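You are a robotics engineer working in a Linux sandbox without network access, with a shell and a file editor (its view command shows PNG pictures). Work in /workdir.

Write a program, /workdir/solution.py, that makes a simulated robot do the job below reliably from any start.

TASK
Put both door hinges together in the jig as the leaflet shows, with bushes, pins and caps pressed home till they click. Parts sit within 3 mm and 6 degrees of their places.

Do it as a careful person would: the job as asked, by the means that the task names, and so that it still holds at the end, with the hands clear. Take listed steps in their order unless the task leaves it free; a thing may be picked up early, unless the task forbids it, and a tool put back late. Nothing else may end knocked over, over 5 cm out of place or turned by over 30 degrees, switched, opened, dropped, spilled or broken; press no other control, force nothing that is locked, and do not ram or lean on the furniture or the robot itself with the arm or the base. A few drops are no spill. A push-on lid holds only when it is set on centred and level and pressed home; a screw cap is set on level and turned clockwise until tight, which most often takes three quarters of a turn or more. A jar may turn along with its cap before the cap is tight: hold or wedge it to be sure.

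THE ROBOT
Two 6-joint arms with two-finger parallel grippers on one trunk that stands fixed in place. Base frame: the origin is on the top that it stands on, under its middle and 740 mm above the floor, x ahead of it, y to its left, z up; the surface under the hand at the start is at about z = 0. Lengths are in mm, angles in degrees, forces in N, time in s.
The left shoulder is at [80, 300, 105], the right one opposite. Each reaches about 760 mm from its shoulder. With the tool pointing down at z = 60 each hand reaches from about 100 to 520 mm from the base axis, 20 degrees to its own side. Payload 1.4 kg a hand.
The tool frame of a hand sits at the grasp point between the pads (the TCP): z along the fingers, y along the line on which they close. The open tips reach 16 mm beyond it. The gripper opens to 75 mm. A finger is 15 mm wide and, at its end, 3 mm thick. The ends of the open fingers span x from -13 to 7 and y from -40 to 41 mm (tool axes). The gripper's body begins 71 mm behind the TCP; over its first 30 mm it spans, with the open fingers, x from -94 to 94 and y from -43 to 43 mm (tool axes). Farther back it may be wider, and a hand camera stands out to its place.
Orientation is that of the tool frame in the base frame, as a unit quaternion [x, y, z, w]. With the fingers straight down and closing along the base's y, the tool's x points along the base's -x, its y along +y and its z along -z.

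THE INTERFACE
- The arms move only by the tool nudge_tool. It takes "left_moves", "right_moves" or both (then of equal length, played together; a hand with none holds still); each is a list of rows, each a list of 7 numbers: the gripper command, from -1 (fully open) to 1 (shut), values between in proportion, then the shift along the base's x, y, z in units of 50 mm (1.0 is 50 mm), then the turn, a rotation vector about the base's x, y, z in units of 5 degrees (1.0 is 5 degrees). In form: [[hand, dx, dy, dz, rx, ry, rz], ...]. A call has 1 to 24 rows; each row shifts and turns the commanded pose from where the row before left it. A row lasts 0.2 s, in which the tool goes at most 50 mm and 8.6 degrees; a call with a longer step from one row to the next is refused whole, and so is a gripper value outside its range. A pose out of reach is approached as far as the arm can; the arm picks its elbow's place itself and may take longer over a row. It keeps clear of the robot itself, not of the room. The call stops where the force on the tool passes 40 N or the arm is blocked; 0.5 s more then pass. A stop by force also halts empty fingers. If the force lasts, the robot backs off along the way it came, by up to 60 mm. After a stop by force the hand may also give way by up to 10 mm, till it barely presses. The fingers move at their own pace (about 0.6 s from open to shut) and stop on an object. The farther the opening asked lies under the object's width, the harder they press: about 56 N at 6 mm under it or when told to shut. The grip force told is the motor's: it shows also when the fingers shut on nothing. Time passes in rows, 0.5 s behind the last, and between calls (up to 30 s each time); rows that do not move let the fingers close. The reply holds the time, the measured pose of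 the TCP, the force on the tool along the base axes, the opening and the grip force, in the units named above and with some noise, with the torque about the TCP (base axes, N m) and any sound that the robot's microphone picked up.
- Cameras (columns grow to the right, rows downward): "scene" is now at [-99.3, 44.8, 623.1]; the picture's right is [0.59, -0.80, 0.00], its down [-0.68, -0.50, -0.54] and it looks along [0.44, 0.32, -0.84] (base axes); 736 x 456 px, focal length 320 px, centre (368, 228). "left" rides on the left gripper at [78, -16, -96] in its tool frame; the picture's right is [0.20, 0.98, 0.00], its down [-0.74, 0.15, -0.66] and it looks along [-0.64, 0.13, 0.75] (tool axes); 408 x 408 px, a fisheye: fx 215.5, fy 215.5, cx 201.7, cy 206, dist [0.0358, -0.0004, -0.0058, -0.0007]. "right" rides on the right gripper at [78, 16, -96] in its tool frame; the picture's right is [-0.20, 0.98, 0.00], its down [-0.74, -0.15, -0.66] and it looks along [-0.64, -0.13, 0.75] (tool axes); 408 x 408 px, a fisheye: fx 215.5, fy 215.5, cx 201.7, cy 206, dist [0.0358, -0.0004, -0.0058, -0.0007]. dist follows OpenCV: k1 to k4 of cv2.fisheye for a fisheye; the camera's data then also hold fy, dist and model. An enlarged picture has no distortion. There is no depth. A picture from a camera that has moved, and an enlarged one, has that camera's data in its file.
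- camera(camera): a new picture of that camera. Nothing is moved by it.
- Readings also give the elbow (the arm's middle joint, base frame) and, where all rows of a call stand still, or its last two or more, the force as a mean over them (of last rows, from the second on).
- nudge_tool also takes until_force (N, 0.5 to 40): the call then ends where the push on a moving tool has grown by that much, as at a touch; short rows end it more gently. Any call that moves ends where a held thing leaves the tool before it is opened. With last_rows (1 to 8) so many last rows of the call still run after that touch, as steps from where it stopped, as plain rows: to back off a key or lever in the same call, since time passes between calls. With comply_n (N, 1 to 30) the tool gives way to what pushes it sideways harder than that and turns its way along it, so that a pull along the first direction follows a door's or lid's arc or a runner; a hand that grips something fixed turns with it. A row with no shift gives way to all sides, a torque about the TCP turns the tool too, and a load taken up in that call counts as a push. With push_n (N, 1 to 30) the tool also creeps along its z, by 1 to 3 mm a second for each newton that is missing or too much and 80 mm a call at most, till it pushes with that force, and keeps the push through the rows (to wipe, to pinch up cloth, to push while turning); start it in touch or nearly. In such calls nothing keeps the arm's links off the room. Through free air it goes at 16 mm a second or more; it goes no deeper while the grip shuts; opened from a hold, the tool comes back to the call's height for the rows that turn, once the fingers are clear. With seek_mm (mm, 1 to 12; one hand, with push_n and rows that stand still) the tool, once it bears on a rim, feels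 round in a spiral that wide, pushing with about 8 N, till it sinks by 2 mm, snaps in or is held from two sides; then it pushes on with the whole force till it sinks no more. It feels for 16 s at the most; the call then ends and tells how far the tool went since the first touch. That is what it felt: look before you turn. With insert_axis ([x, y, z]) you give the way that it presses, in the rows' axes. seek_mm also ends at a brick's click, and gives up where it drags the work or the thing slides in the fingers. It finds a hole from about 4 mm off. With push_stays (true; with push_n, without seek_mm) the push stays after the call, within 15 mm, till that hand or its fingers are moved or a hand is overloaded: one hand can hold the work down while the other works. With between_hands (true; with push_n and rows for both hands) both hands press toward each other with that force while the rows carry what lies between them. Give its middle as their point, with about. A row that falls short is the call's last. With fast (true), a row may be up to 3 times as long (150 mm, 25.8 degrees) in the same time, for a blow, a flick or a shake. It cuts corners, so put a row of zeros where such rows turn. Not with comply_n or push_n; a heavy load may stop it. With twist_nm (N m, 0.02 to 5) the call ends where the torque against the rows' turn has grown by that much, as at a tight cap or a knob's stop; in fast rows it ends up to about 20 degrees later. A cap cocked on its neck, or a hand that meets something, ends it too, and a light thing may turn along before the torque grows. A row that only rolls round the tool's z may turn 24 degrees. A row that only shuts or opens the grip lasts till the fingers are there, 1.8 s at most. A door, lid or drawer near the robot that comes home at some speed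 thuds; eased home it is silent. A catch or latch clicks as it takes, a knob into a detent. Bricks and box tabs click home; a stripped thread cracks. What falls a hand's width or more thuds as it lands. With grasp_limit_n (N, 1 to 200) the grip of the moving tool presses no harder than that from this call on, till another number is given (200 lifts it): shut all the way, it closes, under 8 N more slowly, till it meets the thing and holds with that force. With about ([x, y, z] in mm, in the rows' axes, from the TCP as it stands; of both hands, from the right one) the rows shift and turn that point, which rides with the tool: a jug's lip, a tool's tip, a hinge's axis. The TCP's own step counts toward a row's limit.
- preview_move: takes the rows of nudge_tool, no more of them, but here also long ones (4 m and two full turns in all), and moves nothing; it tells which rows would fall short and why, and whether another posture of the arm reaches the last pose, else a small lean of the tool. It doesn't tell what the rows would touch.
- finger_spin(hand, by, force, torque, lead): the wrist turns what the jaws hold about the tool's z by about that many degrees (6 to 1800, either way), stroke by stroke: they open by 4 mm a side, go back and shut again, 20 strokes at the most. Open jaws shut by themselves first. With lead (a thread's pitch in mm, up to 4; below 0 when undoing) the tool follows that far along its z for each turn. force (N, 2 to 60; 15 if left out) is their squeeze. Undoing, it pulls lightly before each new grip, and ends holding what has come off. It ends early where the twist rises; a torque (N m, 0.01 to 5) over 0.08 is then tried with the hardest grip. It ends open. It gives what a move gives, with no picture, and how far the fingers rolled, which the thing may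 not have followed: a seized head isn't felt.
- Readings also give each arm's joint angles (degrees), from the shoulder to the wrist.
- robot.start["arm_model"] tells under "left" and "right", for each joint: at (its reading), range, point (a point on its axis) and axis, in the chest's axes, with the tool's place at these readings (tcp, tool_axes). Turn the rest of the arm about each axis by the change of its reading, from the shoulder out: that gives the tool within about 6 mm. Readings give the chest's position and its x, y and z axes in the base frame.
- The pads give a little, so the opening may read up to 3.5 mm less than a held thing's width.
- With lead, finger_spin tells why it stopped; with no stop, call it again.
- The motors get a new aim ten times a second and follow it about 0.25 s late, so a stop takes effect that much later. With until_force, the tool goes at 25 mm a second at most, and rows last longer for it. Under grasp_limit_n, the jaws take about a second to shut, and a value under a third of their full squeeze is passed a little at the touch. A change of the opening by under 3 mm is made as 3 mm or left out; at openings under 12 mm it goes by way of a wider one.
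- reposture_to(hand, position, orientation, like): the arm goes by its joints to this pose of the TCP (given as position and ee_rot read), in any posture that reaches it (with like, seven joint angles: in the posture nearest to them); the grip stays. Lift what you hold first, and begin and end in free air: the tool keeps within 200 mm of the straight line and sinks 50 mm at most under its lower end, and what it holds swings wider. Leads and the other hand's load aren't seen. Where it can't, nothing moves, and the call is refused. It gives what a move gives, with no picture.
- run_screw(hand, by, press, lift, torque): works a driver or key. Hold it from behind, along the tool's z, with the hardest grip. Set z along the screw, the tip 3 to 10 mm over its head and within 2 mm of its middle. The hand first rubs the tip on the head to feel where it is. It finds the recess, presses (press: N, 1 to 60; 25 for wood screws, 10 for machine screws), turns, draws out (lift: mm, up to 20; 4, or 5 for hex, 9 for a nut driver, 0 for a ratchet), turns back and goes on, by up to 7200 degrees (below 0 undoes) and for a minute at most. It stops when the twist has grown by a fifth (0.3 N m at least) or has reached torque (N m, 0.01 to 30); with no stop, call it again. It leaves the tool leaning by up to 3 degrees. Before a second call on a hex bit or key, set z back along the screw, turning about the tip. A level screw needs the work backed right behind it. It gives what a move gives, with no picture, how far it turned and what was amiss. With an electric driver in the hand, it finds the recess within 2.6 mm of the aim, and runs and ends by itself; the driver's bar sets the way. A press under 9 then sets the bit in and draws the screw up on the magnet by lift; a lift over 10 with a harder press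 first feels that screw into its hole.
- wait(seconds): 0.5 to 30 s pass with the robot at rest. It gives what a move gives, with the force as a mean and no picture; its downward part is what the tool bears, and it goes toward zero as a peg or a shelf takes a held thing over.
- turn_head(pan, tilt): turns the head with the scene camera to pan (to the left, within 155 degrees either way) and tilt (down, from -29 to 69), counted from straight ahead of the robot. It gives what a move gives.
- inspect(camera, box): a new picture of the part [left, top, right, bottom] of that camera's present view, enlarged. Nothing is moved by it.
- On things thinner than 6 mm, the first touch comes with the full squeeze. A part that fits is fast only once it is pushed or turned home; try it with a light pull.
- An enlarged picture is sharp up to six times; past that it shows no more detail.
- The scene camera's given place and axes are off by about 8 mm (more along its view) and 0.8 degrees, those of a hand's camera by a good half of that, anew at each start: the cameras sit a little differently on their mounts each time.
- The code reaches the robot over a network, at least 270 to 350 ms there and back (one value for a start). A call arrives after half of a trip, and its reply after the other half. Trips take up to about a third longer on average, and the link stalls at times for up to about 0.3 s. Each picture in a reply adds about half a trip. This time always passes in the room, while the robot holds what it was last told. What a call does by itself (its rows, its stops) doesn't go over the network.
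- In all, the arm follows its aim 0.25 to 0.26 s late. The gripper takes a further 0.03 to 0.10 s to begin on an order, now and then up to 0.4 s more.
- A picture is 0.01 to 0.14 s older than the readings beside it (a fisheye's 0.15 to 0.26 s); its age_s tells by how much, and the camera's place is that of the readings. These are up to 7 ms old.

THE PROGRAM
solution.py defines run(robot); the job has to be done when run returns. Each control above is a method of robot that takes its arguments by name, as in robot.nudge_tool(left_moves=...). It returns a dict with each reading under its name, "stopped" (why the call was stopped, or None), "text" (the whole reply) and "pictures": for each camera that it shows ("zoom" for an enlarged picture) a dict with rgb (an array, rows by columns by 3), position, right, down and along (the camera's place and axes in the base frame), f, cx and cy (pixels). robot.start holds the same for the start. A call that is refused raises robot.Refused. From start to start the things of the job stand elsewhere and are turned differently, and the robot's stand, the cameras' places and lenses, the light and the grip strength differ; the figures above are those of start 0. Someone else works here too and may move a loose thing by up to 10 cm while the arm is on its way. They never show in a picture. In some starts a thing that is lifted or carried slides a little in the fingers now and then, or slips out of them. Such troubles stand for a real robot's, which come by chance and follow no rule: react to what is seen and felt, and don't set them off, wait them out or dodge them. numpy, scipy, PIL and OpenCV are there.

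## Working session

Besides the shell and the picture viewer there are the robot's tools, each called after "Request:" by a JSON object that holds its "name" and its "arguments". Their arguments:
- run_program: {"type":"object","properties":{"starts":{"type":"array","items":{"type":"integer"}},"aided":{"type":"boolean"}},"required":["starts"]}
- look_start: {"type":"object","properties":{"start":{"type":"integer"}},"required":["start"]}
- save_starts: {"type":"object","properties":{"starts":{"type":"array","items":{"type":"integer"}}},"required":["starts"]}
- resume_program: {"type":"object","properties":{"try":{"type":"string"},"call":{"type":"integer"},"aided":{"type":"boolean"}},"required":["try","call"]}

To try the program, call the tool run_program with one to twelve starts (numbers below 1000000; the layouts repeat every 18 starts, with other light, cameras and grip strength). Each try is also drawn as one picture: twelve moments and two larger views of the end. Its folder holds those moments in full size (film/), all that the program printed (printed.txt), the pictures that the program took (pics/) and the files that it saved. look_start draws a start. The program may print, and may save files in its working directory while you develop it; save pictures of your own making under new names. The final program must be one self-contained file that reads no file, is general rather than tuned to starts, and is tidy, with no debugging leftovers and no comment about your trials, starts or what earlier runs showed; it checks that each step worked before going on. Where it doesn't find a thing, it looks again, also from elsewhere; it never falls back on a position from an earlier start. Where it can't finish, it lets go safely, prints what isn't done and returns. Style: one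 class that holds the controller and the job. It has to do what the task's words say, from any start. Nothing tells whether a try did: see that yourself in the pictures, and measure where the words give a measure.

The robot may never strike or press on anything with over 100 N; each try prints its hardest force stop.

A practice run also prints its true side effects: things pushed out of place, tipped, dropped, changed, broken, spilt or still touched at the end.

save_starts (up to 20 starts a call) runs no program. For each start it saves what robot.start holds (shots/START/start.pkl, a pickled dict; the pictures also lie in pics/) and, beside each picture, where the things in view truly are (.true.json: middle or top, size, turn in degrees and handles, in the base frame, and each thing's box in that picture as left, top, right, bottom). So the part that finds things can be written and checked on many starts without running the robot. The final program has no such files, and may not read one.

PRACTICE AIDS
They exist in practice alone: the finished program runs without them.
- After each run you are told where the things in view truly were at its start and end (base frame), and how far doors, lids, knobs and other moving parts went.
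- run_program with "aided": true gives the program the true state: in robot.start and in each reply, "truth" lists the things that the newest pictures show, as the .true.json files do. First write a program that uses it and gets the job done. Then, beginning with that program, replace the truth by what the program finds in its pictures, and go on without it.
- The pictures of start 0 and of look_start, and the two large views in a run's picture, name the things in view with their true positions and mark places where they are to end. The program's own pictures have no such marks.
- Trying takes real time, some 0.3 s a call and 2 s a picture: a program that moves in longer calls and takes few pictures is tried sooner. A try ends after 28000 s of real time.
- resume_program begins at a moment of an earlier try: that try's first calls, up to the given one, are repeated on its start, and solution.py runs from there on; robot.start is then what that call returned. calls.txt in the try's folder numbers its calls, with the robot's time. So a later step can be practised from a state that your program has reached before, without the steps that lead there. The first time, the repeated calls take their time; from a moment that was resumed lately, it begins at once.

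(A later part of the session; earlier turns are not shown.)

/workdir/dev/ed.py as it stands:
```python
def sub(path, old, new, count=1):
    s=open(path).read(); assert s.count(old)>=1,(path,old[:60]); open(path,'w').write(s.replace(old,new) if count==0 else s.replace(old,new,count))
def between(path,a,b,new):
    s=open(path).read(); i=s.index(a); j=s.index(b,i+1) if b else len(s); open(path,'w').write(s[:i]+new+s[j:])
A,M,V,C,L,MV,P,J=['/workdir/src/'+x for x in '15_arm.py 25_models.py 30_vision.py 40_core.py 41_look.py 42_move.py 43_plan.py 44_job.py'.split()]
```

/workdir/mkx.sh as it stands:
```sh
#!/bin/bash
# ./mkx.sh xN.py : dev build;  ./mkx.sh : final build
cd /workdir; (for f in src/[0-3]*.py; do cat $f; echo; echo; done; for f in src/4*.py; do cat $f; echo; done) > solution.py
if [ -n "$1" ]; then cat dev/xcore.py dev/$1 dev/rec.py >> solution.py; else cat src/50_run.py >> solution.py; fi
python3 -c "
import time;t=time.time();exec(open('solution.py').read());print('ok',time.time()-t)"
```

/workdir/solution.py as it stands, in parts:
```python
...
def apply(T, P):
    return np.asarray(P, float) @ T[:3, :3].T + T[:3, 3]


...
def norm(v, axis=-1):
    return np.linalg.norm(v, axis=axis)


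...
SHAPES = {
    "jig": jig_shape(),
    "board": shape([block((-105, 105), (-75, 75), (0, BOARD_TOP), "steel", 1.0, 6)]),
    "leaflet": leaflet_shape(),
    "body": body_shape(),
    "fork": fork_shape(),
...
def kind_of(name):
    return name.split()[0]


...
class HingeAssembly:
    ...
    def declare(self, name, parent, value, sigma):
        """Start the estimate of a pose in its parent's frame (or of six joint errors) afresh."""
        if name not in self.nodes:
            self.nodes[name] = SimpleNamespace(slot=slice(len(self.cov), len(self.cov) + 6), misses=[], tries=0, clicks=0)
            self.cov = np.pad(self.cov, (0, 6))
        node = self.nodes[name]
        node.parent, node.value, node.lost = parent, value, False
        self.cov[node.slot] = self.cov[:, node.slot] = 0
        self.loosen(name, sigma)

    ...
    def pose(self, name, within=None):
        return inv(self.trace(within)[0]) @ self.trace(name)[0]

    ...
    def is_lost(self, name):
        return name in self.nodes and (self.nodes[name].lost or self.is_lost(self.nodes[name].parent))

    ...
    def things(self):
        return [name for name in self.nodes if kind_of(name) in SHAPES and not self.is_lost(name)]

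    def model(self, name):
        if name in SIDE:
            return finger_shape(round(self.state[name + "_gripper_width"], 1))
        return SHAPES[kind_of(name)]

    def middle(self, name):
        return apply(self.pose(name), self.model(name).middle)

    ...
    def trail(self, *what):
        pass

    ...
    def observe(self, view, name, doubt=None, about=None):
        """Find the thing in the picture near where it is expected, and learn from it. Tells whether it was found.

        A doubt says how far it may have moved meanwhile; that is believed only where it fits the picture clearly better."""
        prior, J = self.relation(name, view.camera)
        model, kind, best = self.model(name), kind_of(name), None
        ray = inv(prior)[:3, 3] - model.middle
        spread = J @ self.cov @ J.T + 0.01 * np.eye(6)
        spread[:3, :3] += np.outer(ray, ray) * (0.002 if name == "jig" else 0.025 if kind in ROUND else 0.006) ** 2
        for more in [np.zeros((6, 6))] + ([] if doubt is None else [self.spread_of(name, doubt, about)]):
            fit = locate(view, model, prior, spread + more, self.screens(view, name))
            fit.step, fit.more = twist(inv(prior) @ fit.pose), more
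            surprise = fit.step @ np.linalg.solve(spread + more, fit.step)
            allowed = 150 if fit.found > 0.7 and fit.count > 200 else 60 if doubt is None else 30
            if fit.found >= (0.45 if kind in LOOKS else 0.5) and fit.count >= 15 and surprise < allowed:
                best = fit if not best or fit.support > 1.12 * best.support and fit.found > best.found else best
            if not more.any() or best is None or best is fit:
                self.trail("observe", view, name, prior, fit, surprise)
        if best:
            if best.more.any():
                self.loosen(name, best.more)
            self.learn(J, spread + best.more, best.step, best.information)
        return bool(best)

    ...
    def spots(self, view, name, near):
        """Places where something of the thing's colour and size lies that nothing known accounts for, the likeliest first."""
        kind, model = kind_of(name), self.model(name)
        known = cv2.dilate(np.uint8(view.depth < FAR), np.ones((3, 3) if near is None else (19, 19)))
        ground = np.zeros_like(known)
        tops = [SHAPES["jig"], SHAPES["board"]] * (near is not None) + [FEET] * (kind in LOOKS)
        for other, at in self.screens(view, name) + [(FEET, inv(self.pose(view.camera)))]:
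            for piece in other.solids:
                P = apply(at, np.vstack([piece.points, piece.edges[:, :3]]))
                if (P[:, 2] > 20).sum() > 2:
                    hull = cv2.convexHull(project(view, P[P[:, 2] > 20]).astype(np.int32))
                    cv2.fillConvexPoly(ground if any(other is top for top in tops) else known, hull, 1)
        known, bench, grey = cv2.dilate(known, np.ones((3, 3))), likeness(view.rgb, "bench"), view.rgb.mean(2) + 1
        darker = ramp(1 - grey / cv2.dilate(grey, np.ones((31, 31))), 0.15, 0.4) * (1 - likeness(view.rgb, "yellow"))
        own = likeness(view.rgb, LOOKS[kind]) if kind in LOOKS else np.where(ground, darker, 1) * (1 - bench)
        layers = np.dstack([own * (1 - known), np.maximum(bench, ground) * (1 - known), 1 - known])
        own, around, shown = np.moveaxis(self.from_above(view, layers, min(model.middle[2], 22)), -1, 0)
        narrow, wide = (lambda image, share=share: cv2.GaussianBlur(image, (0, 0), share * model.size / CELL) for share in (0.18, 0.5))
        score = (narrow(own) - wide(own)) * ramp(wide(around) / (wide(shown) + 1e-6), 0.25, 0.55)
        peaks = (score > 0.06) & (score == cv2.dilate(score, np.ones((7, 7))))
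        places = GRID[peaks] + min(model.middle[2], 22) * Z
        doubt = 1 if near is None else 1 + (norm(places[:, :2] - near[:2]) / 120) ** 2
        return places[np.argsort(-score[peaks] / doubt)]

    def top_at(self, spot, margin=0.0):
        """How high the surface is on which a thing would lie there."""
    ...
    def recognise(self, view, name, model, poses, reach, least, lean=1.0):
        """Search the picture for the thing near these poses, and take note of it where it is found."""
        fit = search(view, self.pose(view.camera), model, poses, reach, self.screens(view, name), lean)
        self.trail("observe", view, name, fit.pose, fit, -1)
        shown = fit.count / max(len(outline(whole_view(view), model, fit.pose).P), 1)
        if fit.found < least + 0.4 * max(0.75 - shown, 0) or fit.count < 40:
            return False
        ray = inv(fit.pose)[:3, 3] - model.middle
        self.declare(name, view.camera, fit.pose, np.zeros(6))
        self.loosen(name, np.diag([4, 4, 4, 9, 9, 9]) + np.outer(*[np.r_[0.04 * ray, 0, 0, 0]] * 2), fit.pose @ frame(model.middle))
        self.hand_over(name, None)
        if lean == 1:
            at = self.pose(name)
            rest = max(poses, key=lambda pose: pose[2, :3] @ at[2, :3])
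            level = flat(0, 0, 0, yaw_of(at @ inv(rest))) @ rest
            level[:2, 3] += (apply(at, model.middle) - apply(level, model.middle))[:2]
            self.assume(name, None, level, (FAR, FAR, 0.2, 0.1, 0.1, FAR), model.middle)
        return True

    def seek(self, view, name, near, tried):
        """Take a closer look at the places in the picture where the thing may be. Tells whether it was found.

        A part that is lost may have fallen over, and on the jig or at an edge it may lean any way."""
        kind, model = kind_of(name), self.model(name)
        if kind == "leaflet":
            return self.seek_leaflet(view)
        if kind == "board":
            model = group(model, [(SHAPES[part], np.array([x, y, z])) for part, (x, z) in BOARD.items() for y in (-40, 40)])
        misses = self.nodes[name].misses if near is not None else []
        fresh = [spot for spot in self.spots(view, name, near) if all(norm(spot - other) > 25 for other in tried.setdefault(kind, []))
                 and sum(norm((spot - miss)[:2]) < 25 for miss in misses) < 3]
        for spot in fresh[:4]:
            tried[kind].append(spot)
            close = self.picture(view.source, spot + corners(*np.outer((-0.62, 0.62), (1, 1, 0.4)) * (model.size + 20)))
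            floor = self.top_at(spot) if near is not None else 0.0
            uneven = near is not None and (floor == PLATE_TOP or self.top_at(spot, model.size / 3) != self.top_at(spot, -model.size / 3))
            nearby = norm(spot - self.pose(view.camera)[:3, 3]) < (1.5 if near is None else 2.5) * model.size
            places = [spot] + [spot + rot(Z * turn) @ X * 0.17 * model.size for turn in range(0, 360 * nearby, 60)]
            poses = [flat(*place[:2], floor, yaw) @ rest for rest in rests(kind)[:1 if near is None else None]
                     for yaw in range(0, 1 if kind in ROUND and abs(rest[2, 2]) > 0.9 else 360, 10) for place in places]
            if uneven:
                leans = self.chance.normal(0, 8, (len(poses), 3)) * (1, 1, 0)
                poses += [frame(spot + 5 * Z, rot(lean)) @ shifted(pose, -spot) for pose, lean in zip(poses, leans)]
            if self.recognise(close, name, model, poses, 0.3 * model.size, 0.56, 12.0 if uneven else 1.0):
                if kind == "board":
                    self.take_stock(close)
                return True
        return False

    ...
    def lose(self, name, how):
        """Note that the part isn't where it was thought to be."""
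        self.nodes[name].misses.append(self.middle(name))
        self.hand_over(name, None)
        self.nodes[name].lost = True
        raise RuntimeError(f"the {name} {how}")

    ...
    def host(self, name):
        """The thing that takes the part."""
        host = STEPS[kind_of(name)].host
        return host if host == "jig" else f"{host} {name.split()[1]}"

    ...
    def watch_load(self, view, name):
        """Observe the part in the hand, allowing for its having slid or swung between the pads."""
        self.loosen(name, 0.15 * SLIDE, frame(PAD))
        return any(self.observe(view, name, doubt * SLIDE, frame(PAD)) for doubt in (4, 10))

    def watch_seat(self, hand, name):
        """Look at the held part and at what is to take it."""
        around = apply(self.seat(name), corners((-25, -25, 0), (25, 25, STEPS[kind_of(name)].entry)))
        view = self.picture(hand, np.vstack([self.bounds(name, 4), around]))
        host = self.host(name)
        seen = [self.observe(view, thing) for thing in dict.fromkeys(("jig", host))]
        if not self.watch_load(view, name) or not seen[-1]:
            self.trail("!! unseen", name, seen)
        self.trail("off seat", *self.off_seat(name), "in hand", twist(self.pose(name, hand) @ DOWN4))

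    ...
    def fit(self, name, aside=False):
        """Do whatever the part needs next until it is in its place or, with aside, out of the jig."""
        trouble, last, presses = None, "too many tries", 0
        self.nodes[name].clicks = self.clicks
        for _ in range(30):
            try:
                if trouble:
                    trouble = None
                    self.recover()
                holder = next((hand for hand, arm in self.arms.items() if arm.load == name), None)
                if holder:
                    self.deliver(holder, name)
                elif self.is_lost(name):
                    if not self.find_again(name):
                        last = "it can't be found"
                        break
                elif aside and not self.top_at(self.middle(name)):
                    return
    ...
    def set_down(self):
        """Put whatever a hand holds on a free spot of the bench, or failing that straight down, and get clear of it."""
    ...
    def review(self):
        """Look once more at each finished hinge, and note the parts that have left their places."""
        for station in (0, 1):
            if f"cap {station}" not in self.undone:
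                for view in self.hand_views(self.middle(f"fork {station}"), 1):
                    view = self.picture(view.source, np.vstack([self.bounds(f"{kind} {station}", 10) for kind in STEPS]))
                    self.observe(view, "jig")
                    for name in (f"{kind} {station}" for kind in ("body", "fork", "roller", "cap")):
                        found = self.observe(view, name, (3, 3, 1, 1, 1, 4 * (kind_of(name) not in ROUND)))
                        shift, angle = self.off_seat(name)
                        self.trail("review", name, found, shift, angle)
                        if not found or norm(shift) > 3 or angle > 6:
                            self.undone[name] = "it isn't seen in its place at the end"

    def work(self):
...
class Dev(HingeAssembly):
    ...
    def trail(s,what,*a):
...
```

```bash
cd /workdir; cat src/42_move.py; cat src/43_plan.py; cat dev/xcore.py dev/x5.py dev/x7.py
```

```text
    # ---------------------------------------------------------------- moving
    def reading(self, hand):
        return frame(self.state[hand + "_position"], Rotation.from_quat(self.state[hand + "_ee_rot"]).as_matrix())

    def ask(self, control, **arguments):
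        """Work a control. Note the sounds and readings, and what the joints' motion does to their play and their errors."""
        reply = getattr(self.robot, control)(**arguments)
        self.clicks += any(word in str(reply.get("heard")) for word in ("snap", "click"))
        if "left_position" not in reply:
            return reply
        self.state = reply
        for hand, arm in self.arms.items():
            joints = backward(hand, self.reading(hand))
            moved = joints - arm.joints
            arm.joints, arm.lag = joints, np.clip(arm.lag + moved * (np.abs(moved) > 0.1), -PLAY, PLAY)
            slack = self.nodes[hand + " slack"]
            keep = np.exp(-(np.abs(moved).clip(0.1, 1.5) - 0.1) / 4 - (np.abs(moved).max().clip(0.1) - 0.1) / 40)
            slack.value = slack.value * keep
            self.cov[slack.slot] *= keep[:, None]
            self.cov[:, slack.slot] *= keep
            self.loosen(hand + " slack", SLACK * np.sqrt(1 - keep ** 2))
        return reply

    def send(self, hand, aims, check=False):
        """Play the aims as rows, with check after a preview, and complain if they fall short or the load is gone."""
        arm, rows, poses = self.arms[hand], [], [self.arms[hand].aim]
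        for aim in aims:
            last = poses[-1]
            shift, turn = aim[:3, 3] - last[:3, 3], rotvec(aim @ inv(last))
            count = int(max(norm(shift) / 49, norm(turn) / 8.4)) + 1
            rows += [[float(v) for v in np.r_[1 - arm.opening / 37.5, shift / 50 / count, turn / 5 / count]]] * count
            poses += [frame(last[:3, 3] + shift * t, rot(turn * t) @ last[:3, :3]) for t in np.arange(1, count + 1) / count]
        for first in range(0, len(rows), 24):
            moves, ends = {hand + "_moves": rows[first:first + 24]}, poses[first + 1:first + 25]
            if check and self.falls_short(hand, self.ask("preview_move", **moves), ends):
                raise RuntimeError(f"the {hand} arm would meet the robot")
            reply = self.ask("nudge_tool", **moves)
            arm.aim, short = ends[-1], self.falls_short(hand, reply, ends)
            if short:
                arm.aim, arm.steady = min(poses[first + short - 1:first + 25], key=lambda aim: norm((aim - self.reading(hand))[:3, 3])), 0
            if reply["stopped"]:
                for each in SIDE:
                    self.arms[each].aim = self.reading(each)
            if arm.load and reply[hand + "_gripper_width"] < max(arm.width - 4, arm.width / 2):
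                self.lose(self.let_go(hand, None), "slipped out")
            if reply["stopped"] or short:
                raise RuntimeError(f"the {hand} arm was stopped: {reply['stopped'] or 'out of reach'}")

    def falls_short(self, hand, reply, aims):
        """The number of the first row that falls short by the reply, or 0. Postures like that one get less room from now on."""
        told = re.search(r"\(row (\d+):[^()]*short by", reply["text"])
        if told:
            arm, joints = self.arms[hand], backward(hand, aims[min(int(told[1]), len(aims)) - 1])
            posture = joints + self.joint_errors(hand, joints)
            known = sum(norm((posture - barred) * JOINT_WEIGHT) < 12 for barred, _, _ in arm.barred)
            arm.barred.append((posture, max(own_room(hand, joints, arm.opening), 0) + 4 + 4 * known, 14))
        return min(int(told[1]), len(aims)) if told else 0

    def follow(self, hand, postures, push=None, check=False):
        """Go through the true joint postures, aiming ahead of each by what friction, play and the load take away.

        With push, the tool may touch something, and is to press down with that force at the end."""
        arm, last, aims = self.arms[hand], self.true_joints(hand), []
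        errors, lag = self.joint_errors(hand, postures[-1]), arm.lag
        loads = [(apply(self.pose(name, hand), centre), Z * weight) for name in self.riders(hand) for centre, weight in [WEIGHTS[kind_of(name)]]]
        for k, posture in enumerate(postures):
            way = np.clip((posture - last) / 0.08, -1, 1)
            lag = np.clip(lag + 2 * PLAY * way, -PLAY, PLAY)
            lead = yielding(hand, posture, loads + [(14 * Z, -Z * (push or 0) * (k + 1) / len(postures))])
            aims.append(forward(hand, posture - errors + lag + arm.bias + FRICTION * way + lead))
            last = posture
        self.send(hand, aims, check)
        if push is None:
            miss = (last - errors + lag - arm.joints) * (np.abs(way) > 0.7)
            arm.steady += 1
            if arm.steady < 8:  # after a row fell short, the pose that the robot was left aiming at has to be learnt
                arm.aim = forward(hand, backward(hand, arm.aim) - miss / arm.steady)
            else:
                arm.bias = np.clip(arm.bias + 0.3 * np.clip(miss, -0.6, 0.6), -1.5, 1.5)

    def line(self, hand, goal, pace=12.0, push=None):
        """Take the tool straight to the true pose, by pace mm a row."""
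        start = self.pose(hand)
        shift, turn = goal[:3, 3] - start[:3, 3], rotvec(goal @ inv(start))
        count = int(max(norm(shift) / pace, norm(turn) / 3)) + 1
        postures = backward(hand, np.array([frame(start[:3, 3] + shift * t, rot(turn * t) @ start[:3, :3])
                                            for t in np.arange(1, count + 1) / count]))
        if joint_room(hand, postures - self.joint_errors(hand, postures[-1])).min() < -0.5:
            raise RuntimeError(f"the {hand} arm doesn't reach")
        self.follow(hand, postures, push)

    def settle(self, hand, goal, tolerance, pace=5.0):
        """Go to the pose, and again while the readings say that the tool is off it sideways by more than the tolerance."""
        for attempt in range(4):
            self.line(hand, goal, pace)
            miss = self.pose(hand)[:3, 3] - goal[:3, 3]
            self.trail("settle", miss)
            if attempt and norm(miss) > 7:
                self.arms[hand].barred.append((backward(hand, goal), 100, 4))
                raise RuntimeError(f"the {hand} hand met something")
            if norm(miss[:2]) < tolerance and abs(miss[2]) < 1.2:
                return

    def go(self, hand, goal):
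        """Take the tool to the true pose on a clear path, slowing down at the end."""
        postures, last = [], self.true_joints(hand)
        for stop in self.path(hand, backward(hand, goal)):
            a, b = forward(hand, last), forward(hand, stop)
            count = int(max(np.abs(stop - last).max() / 7, norm(a[:3, 3] - b[:3, 3]) / 36, norm(rotvec(b @ inv(a))) / 7)) + 1
            postures += [last + (stop - last) * t for t in np.arange(1, count + 1) / count]
            postures.insert(-1, stop + 0.25 * (last - stop) / count)
            last = stop
        self.arms[hand].pathless = 0
        self.follow(hand, postures, check=True)

    def lift(self, hand, by):
        """Raise the tool by that much, or by as much of it as the arm's joints allow."""
        goals = np.array([shifted(self.pose(hand), Z * by * share) for share in (1, 0.75, 0.5, 0.25, 0)])
        room = self.room(hand, backward(hand, goals), self.arms[hand].opening, self.true_joints(OTHER[hand]))[:, 0]
        self.line(hand, goals[np.argmax(room >= min(-2, room[-1] - 2))], 10)

    def grip(self, hand, opening):
        self.arms[hand].opening = float(np.clip(opening, 0, 75))
        self.send(hand, [self.arms[hand].aim])

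    def let_go(self, hand, parent):
        """Note that the hand's load now rests on the parent."""
        name, self.arms[hand].load = self.arms[hand].load, None
        self.hand_over(name, parent)
        return name

    def lose(self, name, how):
        """Note that the part isn't where it was thought to be."""
        self.nodes[name].misses.append(self.middle(name))
        self.hand_over(name, None)
        self.nodes[name].lost = True
        raise RuntimeError(f"the {name} {how}")
    # -------------------------------------------------------------- planning
    def room(self, hand, postures, opening, other=None, skip=None):
        """For each true posture, in mm: the room to the robot itself, the room to the things, and the height of the lowest point.

        other is the posture of the other arm, at rest if left out. With skip, that thing and the load don't count."""
        arm, far = self.arms[hand], OTHER[hand]
        read = postures - self.joint_errors(hand, arm.joints)
        own = np.minimum(own_room(hand, read, opening) - 5, own_room(hand, postures, opening) + 2)
        own -= np.max([less * np.exp(-(norm((postures - barred) * JOINT_WEIGHT) / wide) ** 2) for barred, less, wide in arm.barred] + [0 * own], axis=0)
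        own = np.minimum(own, 4 * (joint_room(hand, read) - 1.5))
        frames, balls, far_balls = chain(hand, postures), arm_balls(hand, opening), arm_balls(far, 75)
        P = place_balls(frames, balls)
        between = cdist(P.reshape(-1, 3), place_balls(chain(far, self.arms[far].rest if other is None else other), far_balls))
        own = np.minimum(own, ((between - far_balls[:, 4]).min(1).reshape(len(P), -1) - balls[:, 4]).min(1) - 20)
        own = np.minimum(own, (P @ self.wall[:3] + self.wall[3] - balls[:, 4]).min(1) - 15)
        big = balls[(balls[:, 0] > 1) & ((balls[:, 0] < 6) | (balls[:, 3] < -50))]
        balls = [finger_tips(opening), big + [0, 0, 0, 0, 5]]
        load = self.riders(hand)
        if load and not skip:
            points = np.vstack([apply(self.pose(name, hand), self.model(name).dots[::3]) for name in load])
            balls.append(np.c_[np.full(len(points), 6), points, np.zeros(len(points))])
            P = place_balls(frames, balls[-1])
            gaps = [rod_distance(P, a, b) - r for a, b, r in MAST] + [foot_gap(P), norm(P - frames[1][:, None, :3, 3]) - 42]
            own = np.minimum(own, np.min(gaps, axis=(0, 2)) - 4)
        balls = np.vstack(balls)
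        P, radius, tools = place_balls(frames, balls), balls[:, 4], frames[-1]
        height = (P[..., 2] - radius).min(1)
        things = height.copy()
        for name in set(self.things()) - {skip, *load}:
            model, at = self.model(name), self.pose(name)
            k = np.flatnonzero(gap_to(model, apply(inv(at), tools[:, :3, 3]), 0) < (600 if name == "leaflet" else 150))
            if len(k):
                gap = (gap_to(model, apply(inv(at), P[k]), 75 if name == "leaflet" else 45) - radius).min(1) - 12 * (name == "leaflet")
                dots = apply(at, model.dots)
                dots = dots[(dots[:, 2] > height[k].min() - 12) & (cdist(dots, tools[k, :3, 3]).min(1) < 100)]
                if len(dots):
                    local = np.float32(dots - tools[k, None, :3, 3]) @ np.float32(tools[k, :3, :3])
                    gap = np.minimum(gap, finger_gap(local, opening).min(1))
                things[k] = np.minimum(things[k], gap)
        return np.c_[own, things, height]

    def path(self, hand, goal):
        """Postures through which the arm gets to the goal posture, above the parts and clear of everything. A load is kept low."""
        start, other = self.true_joints(hand), self.true_joints(OTHER[hand])
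        opening = max(self.arms[hand].opening, self.state[hand + "_gripper_width"])
        ends = forward(hand, np.array([start, goal]))

        def spare(postures):
            return self.room(hand, postures, opening, other) - (0, 10, FLOOR)

        at_ends = spare(np.array([start, goal])).clip(None, 0) - 1
        if at_ends[1, 0] < -8 or at_ends[1, 1] < -13:
            raise RuntimeError(f"the {hand} arm has no room there")

        def free(a, b):
            postures = a + (b - a) * np.linspace(0, 1, int(np.abs(b - a).max() / 2.5) + 2)[:, None]
            away = norm(forward(hand, postures)[:, None, :2, 3] - ends[:, :2, 3])[..., None]
            return (spare(postures) > (at_ends + away * (0.1, 0.1, 0.5) - (0, 0, 3)).min(1).clip(None, 0)).all()

        if free(start, goal):
            return [goal]
        low, high = sorted((start[0], goal[0]))
        draws = self.chance.uniform((low - 25, 110, 95, -10, -115), (high + 25, 480, 260, 55, 115), (900, 5))
        draws[::2, 1] = 110 + (draws[::2, 1] - 110) / 3
        draws[::3, 2:4] = draws[::3, 2:4] * (1, 0.4) + (140, 38)
        vias = backward(hand, np.array([outward(hand, turn, r, z, pitch) for turn, r, z, pitch, _ in draws]))
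        vias[:, 5] = draws[:, 4]
        raised = [shifted(T, Z * z) for T in forward(hand, np.linspace(start, goal, 5)) for z in (15, 30, 50, 75)]
        around = [end + self.chance.uniform(0.05, 0.7, (150, 1)) * (vias[np.argsort(np.abs(vias[:, 0] - end[0]))[:150]] - end) for end in (start, goal)]
        vias = np.vstack([backward(hand, np.array(raised)), vias, *around])
        margins = spare(vias)
        good = (margins > 0).all(1)
        nodes = np.vstack([start, goal, vias[good]])
        toll = np.r_[0, 0, 15 / (margins[good, 0] + 5) + margins[good, 2] / 40 * bool(self.arms[hand].load)]
        lengths = cdist(nodes * JOINT_WEIGHT, nodes * JOINT_WEIGHT) ** 1.5 * (1 + toll + toll[:, None])
        link = lru_cache(maxsize=None)(lambda i, j: free(nodes[i], nodes[j]))
        for attempt in range(120):
            if attempt == 15:  # long swings keep meeting something, so go in short ones
                lengths[np.abs(nodes[:, 0] - nodes[:, :1]) > 10] = np.inf
            way, onward = [0], dijkstra(lengths, indices=1, return_predecessors=True)[1]
            while onward[way[-1]] >= 0:
                way.append(onward[way[-1]])
            blocked = [(i, j) for i, j in zip(way, way[1:]) if not link(i, j)]
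            if way[-1] == 1 and not blocked:
                stops = [0]
                while stops[-1] != 1:
                    stops.append(next(j for j in way[::-1] if link(stops[-1], j)))
                return nodes[stops[1:]]
            for i, j in blocked:
                lengths[i, j] = lengths[j, i] = np.inf
        self.arms[hand].barred.append((goal, 400, 3))
        self.arms[hand].pathless += 1
        raise RuntimeError(f"the {hand} arm finds no path")

    def costs(self, hand, tools, opening, skip=None):
        """What each run of tool poses costs: more near limits and things, and infinite where the arm can't go."""
        postures = backward(hand, tools)
        ease = joint_room(hand, postures).min(1)
        own, things, opening = np.zeros(len(tools)), np.zeros(len(tools)), np.broadcast_to(opening, len(tools))
        for width in set(opening[ease > 0]):
            k = np.flatnonzero((opening == width) & (ease > 0))
            own[k], things[k], _ = self.room(hand, postures[k].reshape(-1, 6), width, skip=skip).reshape(len(k), -1, 3).min(1).T
        cost = 6 / (things.clip(0.1) + 0.5) + 40 / (own.clip(0) + 4) + 20 / (ease.clip(0) + 3) + np.abs(postures[:, 0, 5]) / 150
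        return np.where((own > 0) & (things > 0.7), cost + 5 * self.arms[hand].pathless, np.inf)

    def grip_costs(self, hand, name, grips, way, spare):
        """What it costs to hold the part with each grip through the way's poses, with the fingers open by spare."""
        return self.costs(hand, np.array(way) @ grips.pose[:, None], grips.width + spare, name)

    @staticmethod
    def best_carry(grips, costs_from, costs_to):
        """The cheapest hand and grip for a carry. A round part may arrive turned about its axis."""
        best = SimpleNamespace(cost=np.inf, place=None)
        for hand in costs_from:
            arrival = np.full(grips.family.max(initial=0) + 1, np.inf)
            np.minimum.at(arrival, grips.family, costs_to[hand])
            total = costs_from[hand] + grips.dislike + arrival[grips.family]
            if total.min(initial=np.inf) < best.cost:
                k = total.argmin()
                best = SimpleNamespace(cost=total[k], hand=hand, grip=grips.pose[k], width=grips.width[k], place=None)
        return best

    def way_up(self, name, pose):
        """The poses of a part as it is lifted off a place or lowered onto it."""
        return [pose, shifted(pose, Z * max(40, FLOOR + 10 - apply(pose, self.model(name).middle)[2] - 12))]

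    def way_in(self, name):
        """The poses of a part on the way to its seat, the last one first."""
        step = STEPS[kind_of(name)]
        if kind_of(name) == "fork" and self.has_entered(name):
            return [self.seat(name)]
        (start, _, _), (y, z, _) = step.stops[0], step.stops[-1]
        return [self.seat(name) @ frame(place) for place in ((0, y, z - step.give), (0, start, z - step.give), (0, start, step.hover))]

    def relay(self, name, grips, costs_from, first=None):
        """A free place on the bench where the part can be put down to be taken anew, and the carry to it.

        Best is one from which it can go on to its seat, next one where it lies more upright than now, and last any other."""
        kind, tilt, best = kind_of(name), tilt_of(self.pose(name)), SimpleNamespace(cost=np.inf, place=None)
        costs_from = {hand: costs for hand, costs in costs_from.items() if costs.min() < np.inf}
        usable = np.isin(grips.family, [family for costs in costs_from.values() for family in grips.family[costs < np.inf]])
        grips, costs_from = chosen(grips, usable), {hand: costs[usable] for hand, costs in costs_from.items()}
        every = grips_of(kind, True)
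        to_seat = {hand: self.grip_costs(hand, name, every, self.way_in(name), 7) for hand in SIDE}
        usable = np.isin(every.family, every.family[np.minimum(*to_seat.values()) < np.inf])
        every, to_seat = chosen(every, usable), {hand: costs[usable] for hand, costs in to_seat.items()}
        free = cv2.erode(np.uint8(self.bench > 0.5), np.ones((21, 21))) > 0
        for other in set(self.things()) - {name, *self.riders(name)}:
            free &= gap_to(self.model(other), apply(inv(self.pose(other)), GRID + 5 * Z), 0) > 65
        spots = GRID[free]
        spots = spots[np.argsort(norm(spots - self.middle("jig")) * self.chance.uniform(1, 3, len(spots)))]
        lies = [rest for rest in rests(kind)[kind == "pin":] if tilt_of(rest) < tilt + 20 or kind == "pin" and tilt_of(rest) < 100]
        places = [flat(*spot[:2], 5 * (kind in ROUND and tilt > 135), self.chance.uniform(0, 360)) @ lies[k % 2 * self.chance.integers(len(lies))]
                  for k, spot in enumerate(spots[:1500:6])]
        for k, place in enumerate([first] * (first is not None) + places * bool(costs_from)):
            way = self.way_up(name, place)
            carry_to = self.best_carry(grips, costs_from, {hand: self.grip_costs(hand, name, grips, way, 10) for hand in costs_from})
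            if carry_to.cost + 15 < best.cost:
                onward = self.best_carry(every, {hand: self.grip_costs(hand, name, every, way, 14) for hand in SIDE}, to_seat)
                carry_to.cost += 8 + min(onward.cost, 1000 + 5 * tilt_of(place) + self.chance.uniform(0, 150))
                carry_to.place = place
                best = min(best, carry_to, key=lambda option: option.cost)
            if best.cost < 26 + k:
                break
        return best

    def stances(self, point, heights):
        """Tool poses above a point from which the hand's camera sees it."""
        return np.array([frame(np.r_[point[:2], z], pointing(yaw, pitch)) for z in heights
                         for pitch in (-15, 0, 15, 30) for yaw in range(0, 360, 20)])

    def choose_rest(self, hand):
        """Find the posture in which the arm is least in the way of the work."""
        arm, far = self.arms[hand], foot(OTHER[hand])
        tools = np.array([outward(hand, turn, r, z, pitch)
                          for r, z, pitch in ((200, 150, 0), (300, 150, 10), (400, 150, 25)) for turn in range(-150, 151, 10)])
        postures = np.vstack([self.true_joints(hand), backward(hand, tools)])
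        balls = arm_balls(hand, 40)
        P = place_balls(chain(hand, postures), balls)
        work = [self.middle(name) for name in self.things() if name != "leaflet" and norm(self.middle(name) - far) < 720]
        rods = [rod for p in work for rod in ((p, p + 250 * Z), (p + 250 * Z, far + 250 * Z))]
        cost = sum(np.exp(-(rod_distance(P, a, b) - balls[:, 4]) / 50).sum(1) for a, b in rods)
        cost = cost + norm((postures - postures[0]) * JOINT_WEIGHT) / 100
        cost[1:] += 1000 * (self.room(hand, postures[1:], 75, self.true_joints(OTHER[hand]))[:, :2].min(1) < 20)
        arm.rest, arm.parked = postures[0], True
        for _ in range(4):
            best = cost.argmin()
            if best == 0:
                return
            with suppress(RuntimeError):
                self.path(hand, postures[best])
                arm.rest, arm.parked = postures[best], False
                return
            cost[1:] += 1000 * (np.abs(postures[1:, 0] - postures[best, 0]) < 35)

class Abort(BaseException): pass
class Dev(HingeAssembly):
    errors=0
    def trail(s,what,*a):
        if what=='observe':
            view,name,prior,fit,surprise=a
            print('   #%d see %-9s found %.2f n %3d surprise %4.1f'%(len(s.robot.log)-1,name,fit.found,fit.count,surprise),twist(inv(prior)@fit.pose) if surprise>=0 else (s.pose(view.camera)@fit.pose)[:3,3])
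            s.robot.note('observe',name,prior,fit.pose,fit.found,{n:s.pose(n,view.camera) for n in s.things()+list(SIDE)},s.state[view.source+'_gripper_width'] if view.source in SIDE else 0,view.camera)
        else: print('#%d'%(len(s.robot.log)-1),what,*a)
        if what in('DONE','FAILED'): s.errors=0
        if what in('pick','seek','deliver') or what.startswith('!!'):
            import zlib,pickle
            s.robot.note('state',zlib.compress(pickle.dumps({**{k:v for k,v in vars(s).items() if k not in('robot','undone')},'bench':np.uint8(s.bench*255),'state':{k:v for k,v in s.state.items() if k!='pictures'}})))
        if what.startswith('!!'):
            s.errors+=1
            if s.errors>=globals().get('PATIENCE',5): raise RuntimeError('patience %s'%(a,))
class Dropper(Dev):
    """opens the fingers once for each chosen part somewhere on its way"""
    def send(s,hand,aims,check=False):
        arm=s.arms[hand]; name=arm.load
        if check and name in s.todrop and not arm.aside and len(aims)>5:
            s.todrop.remove(name); k=int(s.rng.uniform(.05,1)**1.5*(len(aims)-3))+1
            if k>1: super().send(hand,aims[:k-1],check)
            rows=[]; last=arm.aim
            for j,aim in enumerate(aims[k-1:k+2]):
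                rows.append([float(v) for v in np.r_[1-(arm.width+14)/37.5,np.clip((aim-last)[:3,3]/50,-.55,.55),np.clip(rotvec(aim@inv(last))/5,-.95,.95)]])
                last=frame(last[:3,3]+50*np.array(rows[-1][1:4]),rot(5*np.array(rows[-1][4:]))@last[:3,:3])
            s.ask('nudge_tool',**{hand+'_moves':rows}); arm.aim=last; s.trail('DROPPED',name,s.middle(name))
            return super().send(hand,[arm.aim])
        return super().send(hand,aims,check)
WATCHDOG=1000; PATIENCE=10
def main(robot):
    d=Dev(robot)
    try: d.work()
    except (RuntimeError,Abort) as e: print('!! GAVE UP',repr(e)); _tb.print_exc(file=__import__('sys').stdout)
    print('!! undone',{k:str(v) for k,v in d.undone.items() if 'before' not in str(v)})
WATCHDOG=1500; PATIENCE=7
def main(robot):
    d=Dropper(robot); d.rng=np.random.default_rng(int(abs(robot.start['left_position'][0]*1000+robot.start['right_position'][1]*77)))
    d.todrop=[n for n in PARTS if kind_of(n) in('body','fork') or d.rng.random()<.4]
    try: d.work()
    except (RuntimeError,Abort) as e: print('!! GAVE UP',repr(e)); _tb.print_exc(file=__import__('sys').stdout)
    print('!! undone',{k:str(v) for k,v in d.undone.items() if 'before' not in str(v)})
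```

```bash
cd /workdir; grep -H "unseen" runs/02[4-9]*/log.txt runs/03*/log.txt | cut -c1-150 | head -40; cat src/25_models.py | sed -n '120,198p'
```

```text
runs/027_start29/log.txt:#225 !! unseen fork 1 [True, False]
runs/029_start24/log.txt:#205 !! unseen fork 1 [True, False]
runs/031_start21/log.txt:#235 !! unseen fork 0 [True, False]
runs/032_start21/log.txt:#252 !! unseen fork 0 [True, False]
runs/032_start30/log.txt:#213 !! unseen bush 0 [True, False]
runs/032_start30/log.txt:#217 !! unseen bush 0 [True, False]
runs/032_start35/log.txt:#188 !! unseen fork 1 [True, False]
def rests(kind):
    """The poses in which the thing can lie on a level top with its middle over the origin, the upright one first.

    A pin stands upright only in a hole of the board."""
    points = np.vstack([piece.points for piece in SHAPES[kind].solids])
    middle, poses = SHAPES[kind].dots.mean(0) * (0, kind not in ROUND, 1), []
    for down in unit(np.array([-Z] + FALLEN.get(kind, []))):
        R = rot(unit(np.cross(down, -Z) + 1e-6 * Y) * np.degrees(np.arccos(-down[2])))
        poses.append(frame(((points - middle) @ down).max() * Z - R @ middle, R))
    if kind == "pin":
        poses[0][2, 3] = BOARD["pin"][1] - BOARD_TOP
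    return poses


# Where a part is pinched: the point between the pads, the line they close on (None: any line across a round part),
# the part's width there, and how much less such a grip is liked.
PINCHES = {
    "body": [((0, 29, 23), 0, 16, 0), ((0, 22, 24), 0, 16, 1), ((0, 35, 26.5), 0, 16, 2), ((0, 29, 7), 0, 16, 8),
             ((0, 49, 38.5), 90, 6.1, 4), ((0, 0, 20), None, 25.8, 25)]
            + [((x, 49, z), 90, 6.1, 10) for x in (-22, 22) for z in (8, 37)],
    "fork": [((0, -24, 39), 0, 30, 0), ((0, -17, 39), 0, 30, 1), ((0, -3, 40), 0, 30, 8), ((0, -10, 4), 0, 30, 12),
             ((0, -39, 5), 0, 30, 12), ((0, -28.1, 55), None, 8, 25)]
            + [((x, -47.6, z), 90, 4.7, 12) for x in (-25, 25) for z in (14, 38)],
    "bush": [((0, 0, 27.3), None, 22, 0), ((0, 0, 4), None, 14, 30)],
    "pin": [((0, 0, 51), None, 18, 0), ((0, 0, 48), None, 18, 3), ((0, 0, 6), None, 10, 30)],
    "roller": [((0, 0, 9), None, 24, 0)],
    "cap": [((0, 0, 8.5), None, 16, 0), ((0, 0, 2), None, 16, 30)],
}
PAD = np.array([-1.5, 0, 9.0])  # that point in the tool frame
SLIDE = np.array([1, 0.03, 1, 0.1, 3, 0.1])  # how a held part moves between the pads, if it does
ROUND = ("bush", "pin", "roller", "cap")
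LOOKS = {"jig": "yellow", "bush": "brass", "roller": "blue", "cap": "red"}
BOARD = {"cap": (-75, BOARD_TOP), "roller": (-25, BOARD_TOP), "bush": (25, BOARD_TOP), "pin": (75, 5)}  # x and z of its places
WEIGHTS = {"body": ((0, 29, 18), 3.3), "fork": ((0, -29, 24), 2.2), "pin": ((0, 0, 32), 0.5), "bush": ((0, 0, 17), 0.2),
           "roller": ((0, 0, 6), 0.1), "cap": ((0, 0, 6), 0)}  # the centre of mass and the weight in N
DEAR = 26.0  # a carry that costs more than this is weighed against one with a regrip on the way
SEAT_ROOM = -2.0  # a part that would reach farther than this into an arm's foot can't be seated
FLOOR = 72.0  # what the arms carry about stays above this height


@lru_cache(maxsize=None)
def grips_of(kind, steep):
    """The ways to hold a part: tool poses in its frame, with the width, a dislike and the family of each.

    Without steep, the fingers come from above the part. Grips of one family differ only by a turn about a round part's axis."""
    rows, model = [], SHAPES[kind]
    for point, line, width, dislike in PINCHES[kind]:
        for pitch, shallow in product(range(-180, 180, 10) if steep else range(-35, 41, 5), (0, 3) if steep and kind in ROUND else (0,)):
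            family = len(rows)
            for yaw in range(0, 360, 15 + 15 * (dislike > 20)) if line is None else (line + 90, line - 90):
                R = pointing(yaw, pitch)
                grip = frame(point - R @ (PAD + shallow * Z), R)
                if finger_gap(apply(inv(grip), model.dots), width + 5, 1.5).min() > 1.5:
                    rows.append((grip, width, dislike + 2 * shallow + min((pitch / 10) ** 2, 20), family if kind in ROUND else len(rows)))
    pose, width, dislike, family = map(np.array, zip(*rows))
    return SimpleNamespace(pose=pose, width=width, dislike=dislike, family=family)


def chosen(grips, which):
    return SimpleNamespace(**{key: column[which] for key, column in vars(grips).items()})


def step_of(host, seat, hover, entry, stops, give, proud=0.0, rest=0.0, tips=0.0):
    return SimpleNamespace(host=host, seat=np.array(seat), hover=hover, entry=entry, stops=stops, give=give, proud=proud, rest=rest, tips=tips)


# The leaflet's steps, in their order. A leaf's seat is given from its station, any other in the frame of the part's host.
# From the hover height over the seat the part comes down to where it enters and is fed in by way of the stops (y, z, how
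# far short it may stay), aiming past each by give. One that snaps in may stand proud by so much, and likely rests at that
# height, before it is pressed with the fingertips that far apart.
STEPS = {
    "body": step_of("jig", (0, 15.2, PAD_TOP), 42, 17.5, [(0, 13.5, 1.6), (0, 0, 7.5)], 2.5),
    "bush": step_of("body", (0, 0, 3.8), 46, 26.2, [(0, 22.5, 1.4), (0, 10, 5)], 2.0, 14, 1.2, 14),
    "fork": step_of("body", (0, 15.2, PLATE_TOP), 50, 6, [(-32, 0, 2.2), (-16, 0, 3), (0, 0, 1.2)], 2.5),
    "pin": step_of("fork", (0, 0, 0.5), 64, 43.5, [(0, 40, 1.4), (0, 33.5, 1.6), (0, 27, 3)], 3.0, 34, 25),
    "roller": step_of("fork", (0, -28.1, 44), 34, 21, [(0, 17, 1.5), (0, 4, 5)], 2.0),
    "cap": step_of("fork", (0, -28.1, 56), 24, 9, [(0, 5, 1.8)], 2.5, 9, 3),
}
PARTS = [f"{kind} {station}" for kind in STEPS for station in (0, 1)]
```

```bash
cd /workdir; grep -B12 -A4 "unseen" runs/032_start35/log.txt | cut -c1-170; echo; grep -B8 -A3 "unseen" runs/032_start21/log.txt | cut -c1-170; grep -c "off seat" runs/032_*/log.txt
```

```text
#171 DONE fork 0 256.6
#171 pick fork 1 right 26.85317499887211 30.0 [ 31.3  -31.3   85.99]
   #176 see fork 1    found 0.84 n 279 surprise  1.5 [-6.73 -2.17  0.04 -0.32  0.64  1.3 ]
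   #178 see right     found 0.81 n 133 surprise  3.3 [-0.13  0.11 -0.04  0.04  0.1   0.07]
   #178 see fork 1    found 0.81 n 284 surprise  1.8 [ 0.37 -0.15  0.1  -0.15 -0.03 -0.23]
#179 settle [-0.05 -0.04 -0.86]
#180 gripped 29.6 [ 0.64 -0.02  1.06  0.02 -0.3   0.04]
   #183 see fork 1    found 0.76 n 276 surprise  2.8 [ 0.43 -0.52  0.24  0.1  -0.21  0.18]
#183 deliver fork 1
   #188 see jig       found 0.76 n 172 surprise  5.5 [-1.67  2.75  2.12  0.49  0.07  0.59]
   #188 see body 1    found 0.00 n   0 surprise  0.0 [0. 0. 0. 0. 0. 0.]
   #188 see fork 1    found 0.73 n 276 surprise  0.6 [ 0.07 -0.16 -0.02 -0.01 -0.03  0.06]
#188 !! unseen fork 1 [True, False]
#188 off seat [ -0.06 -36.51  47.14] 1.3445944835350059 in hand [ 4.91 -0.41 52.9  31.35 31.08 85.78]
#189 settle [-1.76  0.38 -0.82]
#190 settle [-0.62  0.35  0.37]
#191 settle [-0.08  0.28 -1.49]

   #247 see fork 0    found 0.73 n 331 surprise  8.2 [ 0.19  3.72  1.79  0.56  0.44 -0.05]
   #249 see right     found 0.77 n 168 surprise  4.3 [ 0.06  0.09 -0.04  0.14  0.14  0.05]
   #249 see fork 0    found 0.73 n 307 surprise  1.5 [-0.19  0.02  0.87  0.22  0.05  0.05]
#250 settle [-0.45 -0.95 -0.94]
#251 gripped 29.8 [-0.18  2.17  2.53  0.4  -0.02  0.2 ]
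   #252 see jig       found 0.80 n 148 surprise  4.9 [-0.04  1.43 -0.33  0.34 -0.11  0.22]
   #252 see body 0    found 0.73 n  70 surprise 127.1 [ 0.85 -3.55  5.66  0.49  0.36 -0.67]
   #252 see fork 0    found 0.69 n 274 surprise  3.9 [0.15 0.06 0.99 0.25 0.15 0.28]
#252 !! unseen fork 0 [True, False]
#252 off seat [-0.18  2.97  3.79] 4.560230270157777 in hand [-28.69  -0.14  44.95  -0.73  -0.56  89.77]
#254 feed 1.2 lag 3.1 [1.72 2.88 3.1 ] [-2.0, 0.7, 6.5]
#255 feed 2.4 lag 3.3 [1.21 3.01 3.3 ] [0.3, -1.7, 3.0]
runs/032_start21/log.txt:44
runs/032_start26/log.txt:21
runs/032_start28/log.txt:48
runs/032_start30/log.txt:24
runs/032_start31/log.txt:32
runs/032_start35/log.txt:32
```

```bash
cd /workdir; grep -B4 -A3 "unseen" runs/032_start30/log.txt | cut -c1-170; echo; cat runs/02[7-9]*/log.txt runs/03*/log.txt | grep " see " | grep -v "surprise -1" | awk '{name=$3; for(i=1;i<=NF;i++) if($i=="found"){f=$(i+1)}; for(i=1;i<=NF;i++) if($i=="n"){n=$(i+1)}; if (f<0.5 && n>=30) print name,f,n}' | sort | awk '{printf "%s:%s:%s ",$1,$2,$3} END{print ""}' | fold -w 200
```

```text
   #213 see bush 0    found 0.41 n  85 surprise  1.9 [ 1.13 -1.2   4.06  0.26  0.08 -0.02]
   #213 see bush 0    found 0.30 n  88 surprise  5.7 [ -2.42   2.25 -10.01  -2.68  -1.     0.02]
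   #213 see bush 0    found 0.41 n  85 surprise  1.9 [ 1.13 -1.2   4.06  0.26  0.08 -0.02]
   #213 see bush 0    found 0.29 n 122 surprise 25.1 [  5.9   -4.34   6.38 -40.86 -26.85   0.17]
#213 !! unseen bush 0 [True, False]
#213 off seat [ 1.08  1.34 47.74] 0.7466191311157168 in hand [ -4.64   0.35  36.   -10.7   -6.29 119.44]
#214 settle [-0.33  0.83  1.67]
#215 settle [-0.01  0.12  1.4 ]
#216 settle [-0.18 -0.38  1.08]
   #217 see jig       found 0.68 n 158 surprise  1.3 [-0.36 -0.12 -0.14 -0.05  0.15  0.14]
   #217 see body 0    found 0.19 n 110 surprise 11.1 [ 0.85 -1.    1.79  0.04  0.15 -0.16]
   #217 see bush 0    found 0.57 n  86 surprise  1.9 [ 1.09 -1.18  4.06  0.32  0.12  0.03]
#217 !! unseen bush 0 [True, False]
#217 off seat [ 0.73  0.11 30.73] 0.5733218551863453 in hand [ -4.57   0.34  35.57 -11.02  -6.53 119.39]
#218 feed 1.2 lag -1.7 [-0.69  0.29 -1.67] [-0.4, 0.7, 0.5]
#219 feed 1.2 lag -2.3 [-0.5   0.26 -2.25] [-1.0, 1.5, -0.3]

body:0.03:248 body:0.05:275 body:0.06:273 body:0.07:280 body:0.11:283 body:0.13:251 body:0.19:110 body:0.19:288 body:0.25:270 body:0.26:177 body:0.33:246 body:0.34:83 body:0.35:216 body:0.35:220 body:
0.35:246 body:0.40:227 body:0.42:234 body:0.44:181 body:0.45:249 body:0.45:65 body:0.48:229 bush:0.18:72 bush:0.19:75 bush:0.29:122 bush:0.30:88 bush:0.41:85 bush:0.41:85 bush:0.46:114 bush:0.46:96 bu
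sh:0.47:99 cap:0.00:50 cap:0.49:57 fork:0.17:383 fork:0.29:308 fork:0.31:340 jig:0.42:54 jig:0.46:246 jig:0.47:142 jig:0.48:253 jig:0.49:110 jig:0.49:110 jig:0.49:60 pin:0.41:132 right:0.29:139 right:
0.46:181 roller:0.03:72 roller:0.03:72 
```

```bash
cd /workdir; cat > /tmp/e1.py <<'EOF'
exec(open('dev/ed.py').read())
sub(L,'''        if fit.found < least + 0.4 * max(0.75 - shown, 0) or fit.count < 40:
            return False
''','''        middle = apply(self.pose(view.camera) @ fit.pose, model.middle)
        twins = [other for other in self.things() if other != name and kind_of(other) == kind_of(name)]
        if fit.found < least + 0.4 * max(0.75 - shown, 0) or fit.count < 40 or any(norm(self.middle(twin) - middle) < 0.4 * model.size for twin in twins):
            return False
''')
sub(L,'''        doubt = 1 if near is None else 1 + (norm(places[:, :2] - near[:2]) / 120) ** 2
        return places[np.argsort(-score[peaks] / doubt)]
''','''        doubt = 1 if near is None else 1 + (norm(places[:, :2] - near[:2]) / 120) ** 2
        by_place, by_looks = (np.argsort(np.argsort(-worth)) for worth in (score[peaks] / doubt, score[peaks]))
        return places[np.argsort(np.minimum(by_place, by_looks + 1.5))]
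''')
sub(L,"for spot in fresh[:4]:","for spot in fresh[:4 if near is None else 5]:")
sub(L,'''        if best:
            if best.more.any():''','''        if name in self.nodes:
            self.nodes[name].absences = 0 if best else self.nodes[name].absences + (fit.count > 60 and fit.found < 0.35)
        if best:
            if best.more.any():''')
sub(C,"node.parent, node.value, node.lost = parent, value, False","node.parent, node.value, node.lost, node.absences = parent, value, False, 0")
sub(J,'''        seen = [self.observe(view, thing) for thing in dict.fromkeys(("jig", host))]
        if not self.watch_load(view, name) or not seen[-1]:
            self.trail("!! unseen", name, seen)
''','''        self.observe(view, "jig")
        if host != "jig" and not any(self.observe(view, host, doubt) for doubt in (None, (2, 2, 2, 2, 2, 2))):
            self.trail("!! unseen", host, self.nodes[host].absences)
            if self.nodes[host].absences > 2:
                self.lose(host, "has left its seat")
        if not self.watch_load(view, name):
            self.trail("!! unseen", name)
''')
sub(J,'''        for _ in range(30):
            try:
                if trouble:''','''        for _ in range(30):
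            if self.is_lost(self.host(name)):
                self.set_down()
                self.fit(self.host(name))
            try:
                if trouble:''')
EOF
python3 /tmp/e1.py; grep -n "size" src/20_shapes.py | head; ./mkx.sh x7.py; python3 -c "
exec(open('solution.py').read())
for k in SHAPES: print(k, round(SHAPES[k].size,1))"
```

```text
69:                           look=looks[keep], low=low, high=high, middle=(low + high) / 2, size=norm(high - low), dots=dots)
ok 0.8448083400726318
jig 307.8
board 259.0
leaflet 514.4
body 97.7
fork 108.1
bush 42.0
pin 59.5
roller 35.8
cap 25.6
```

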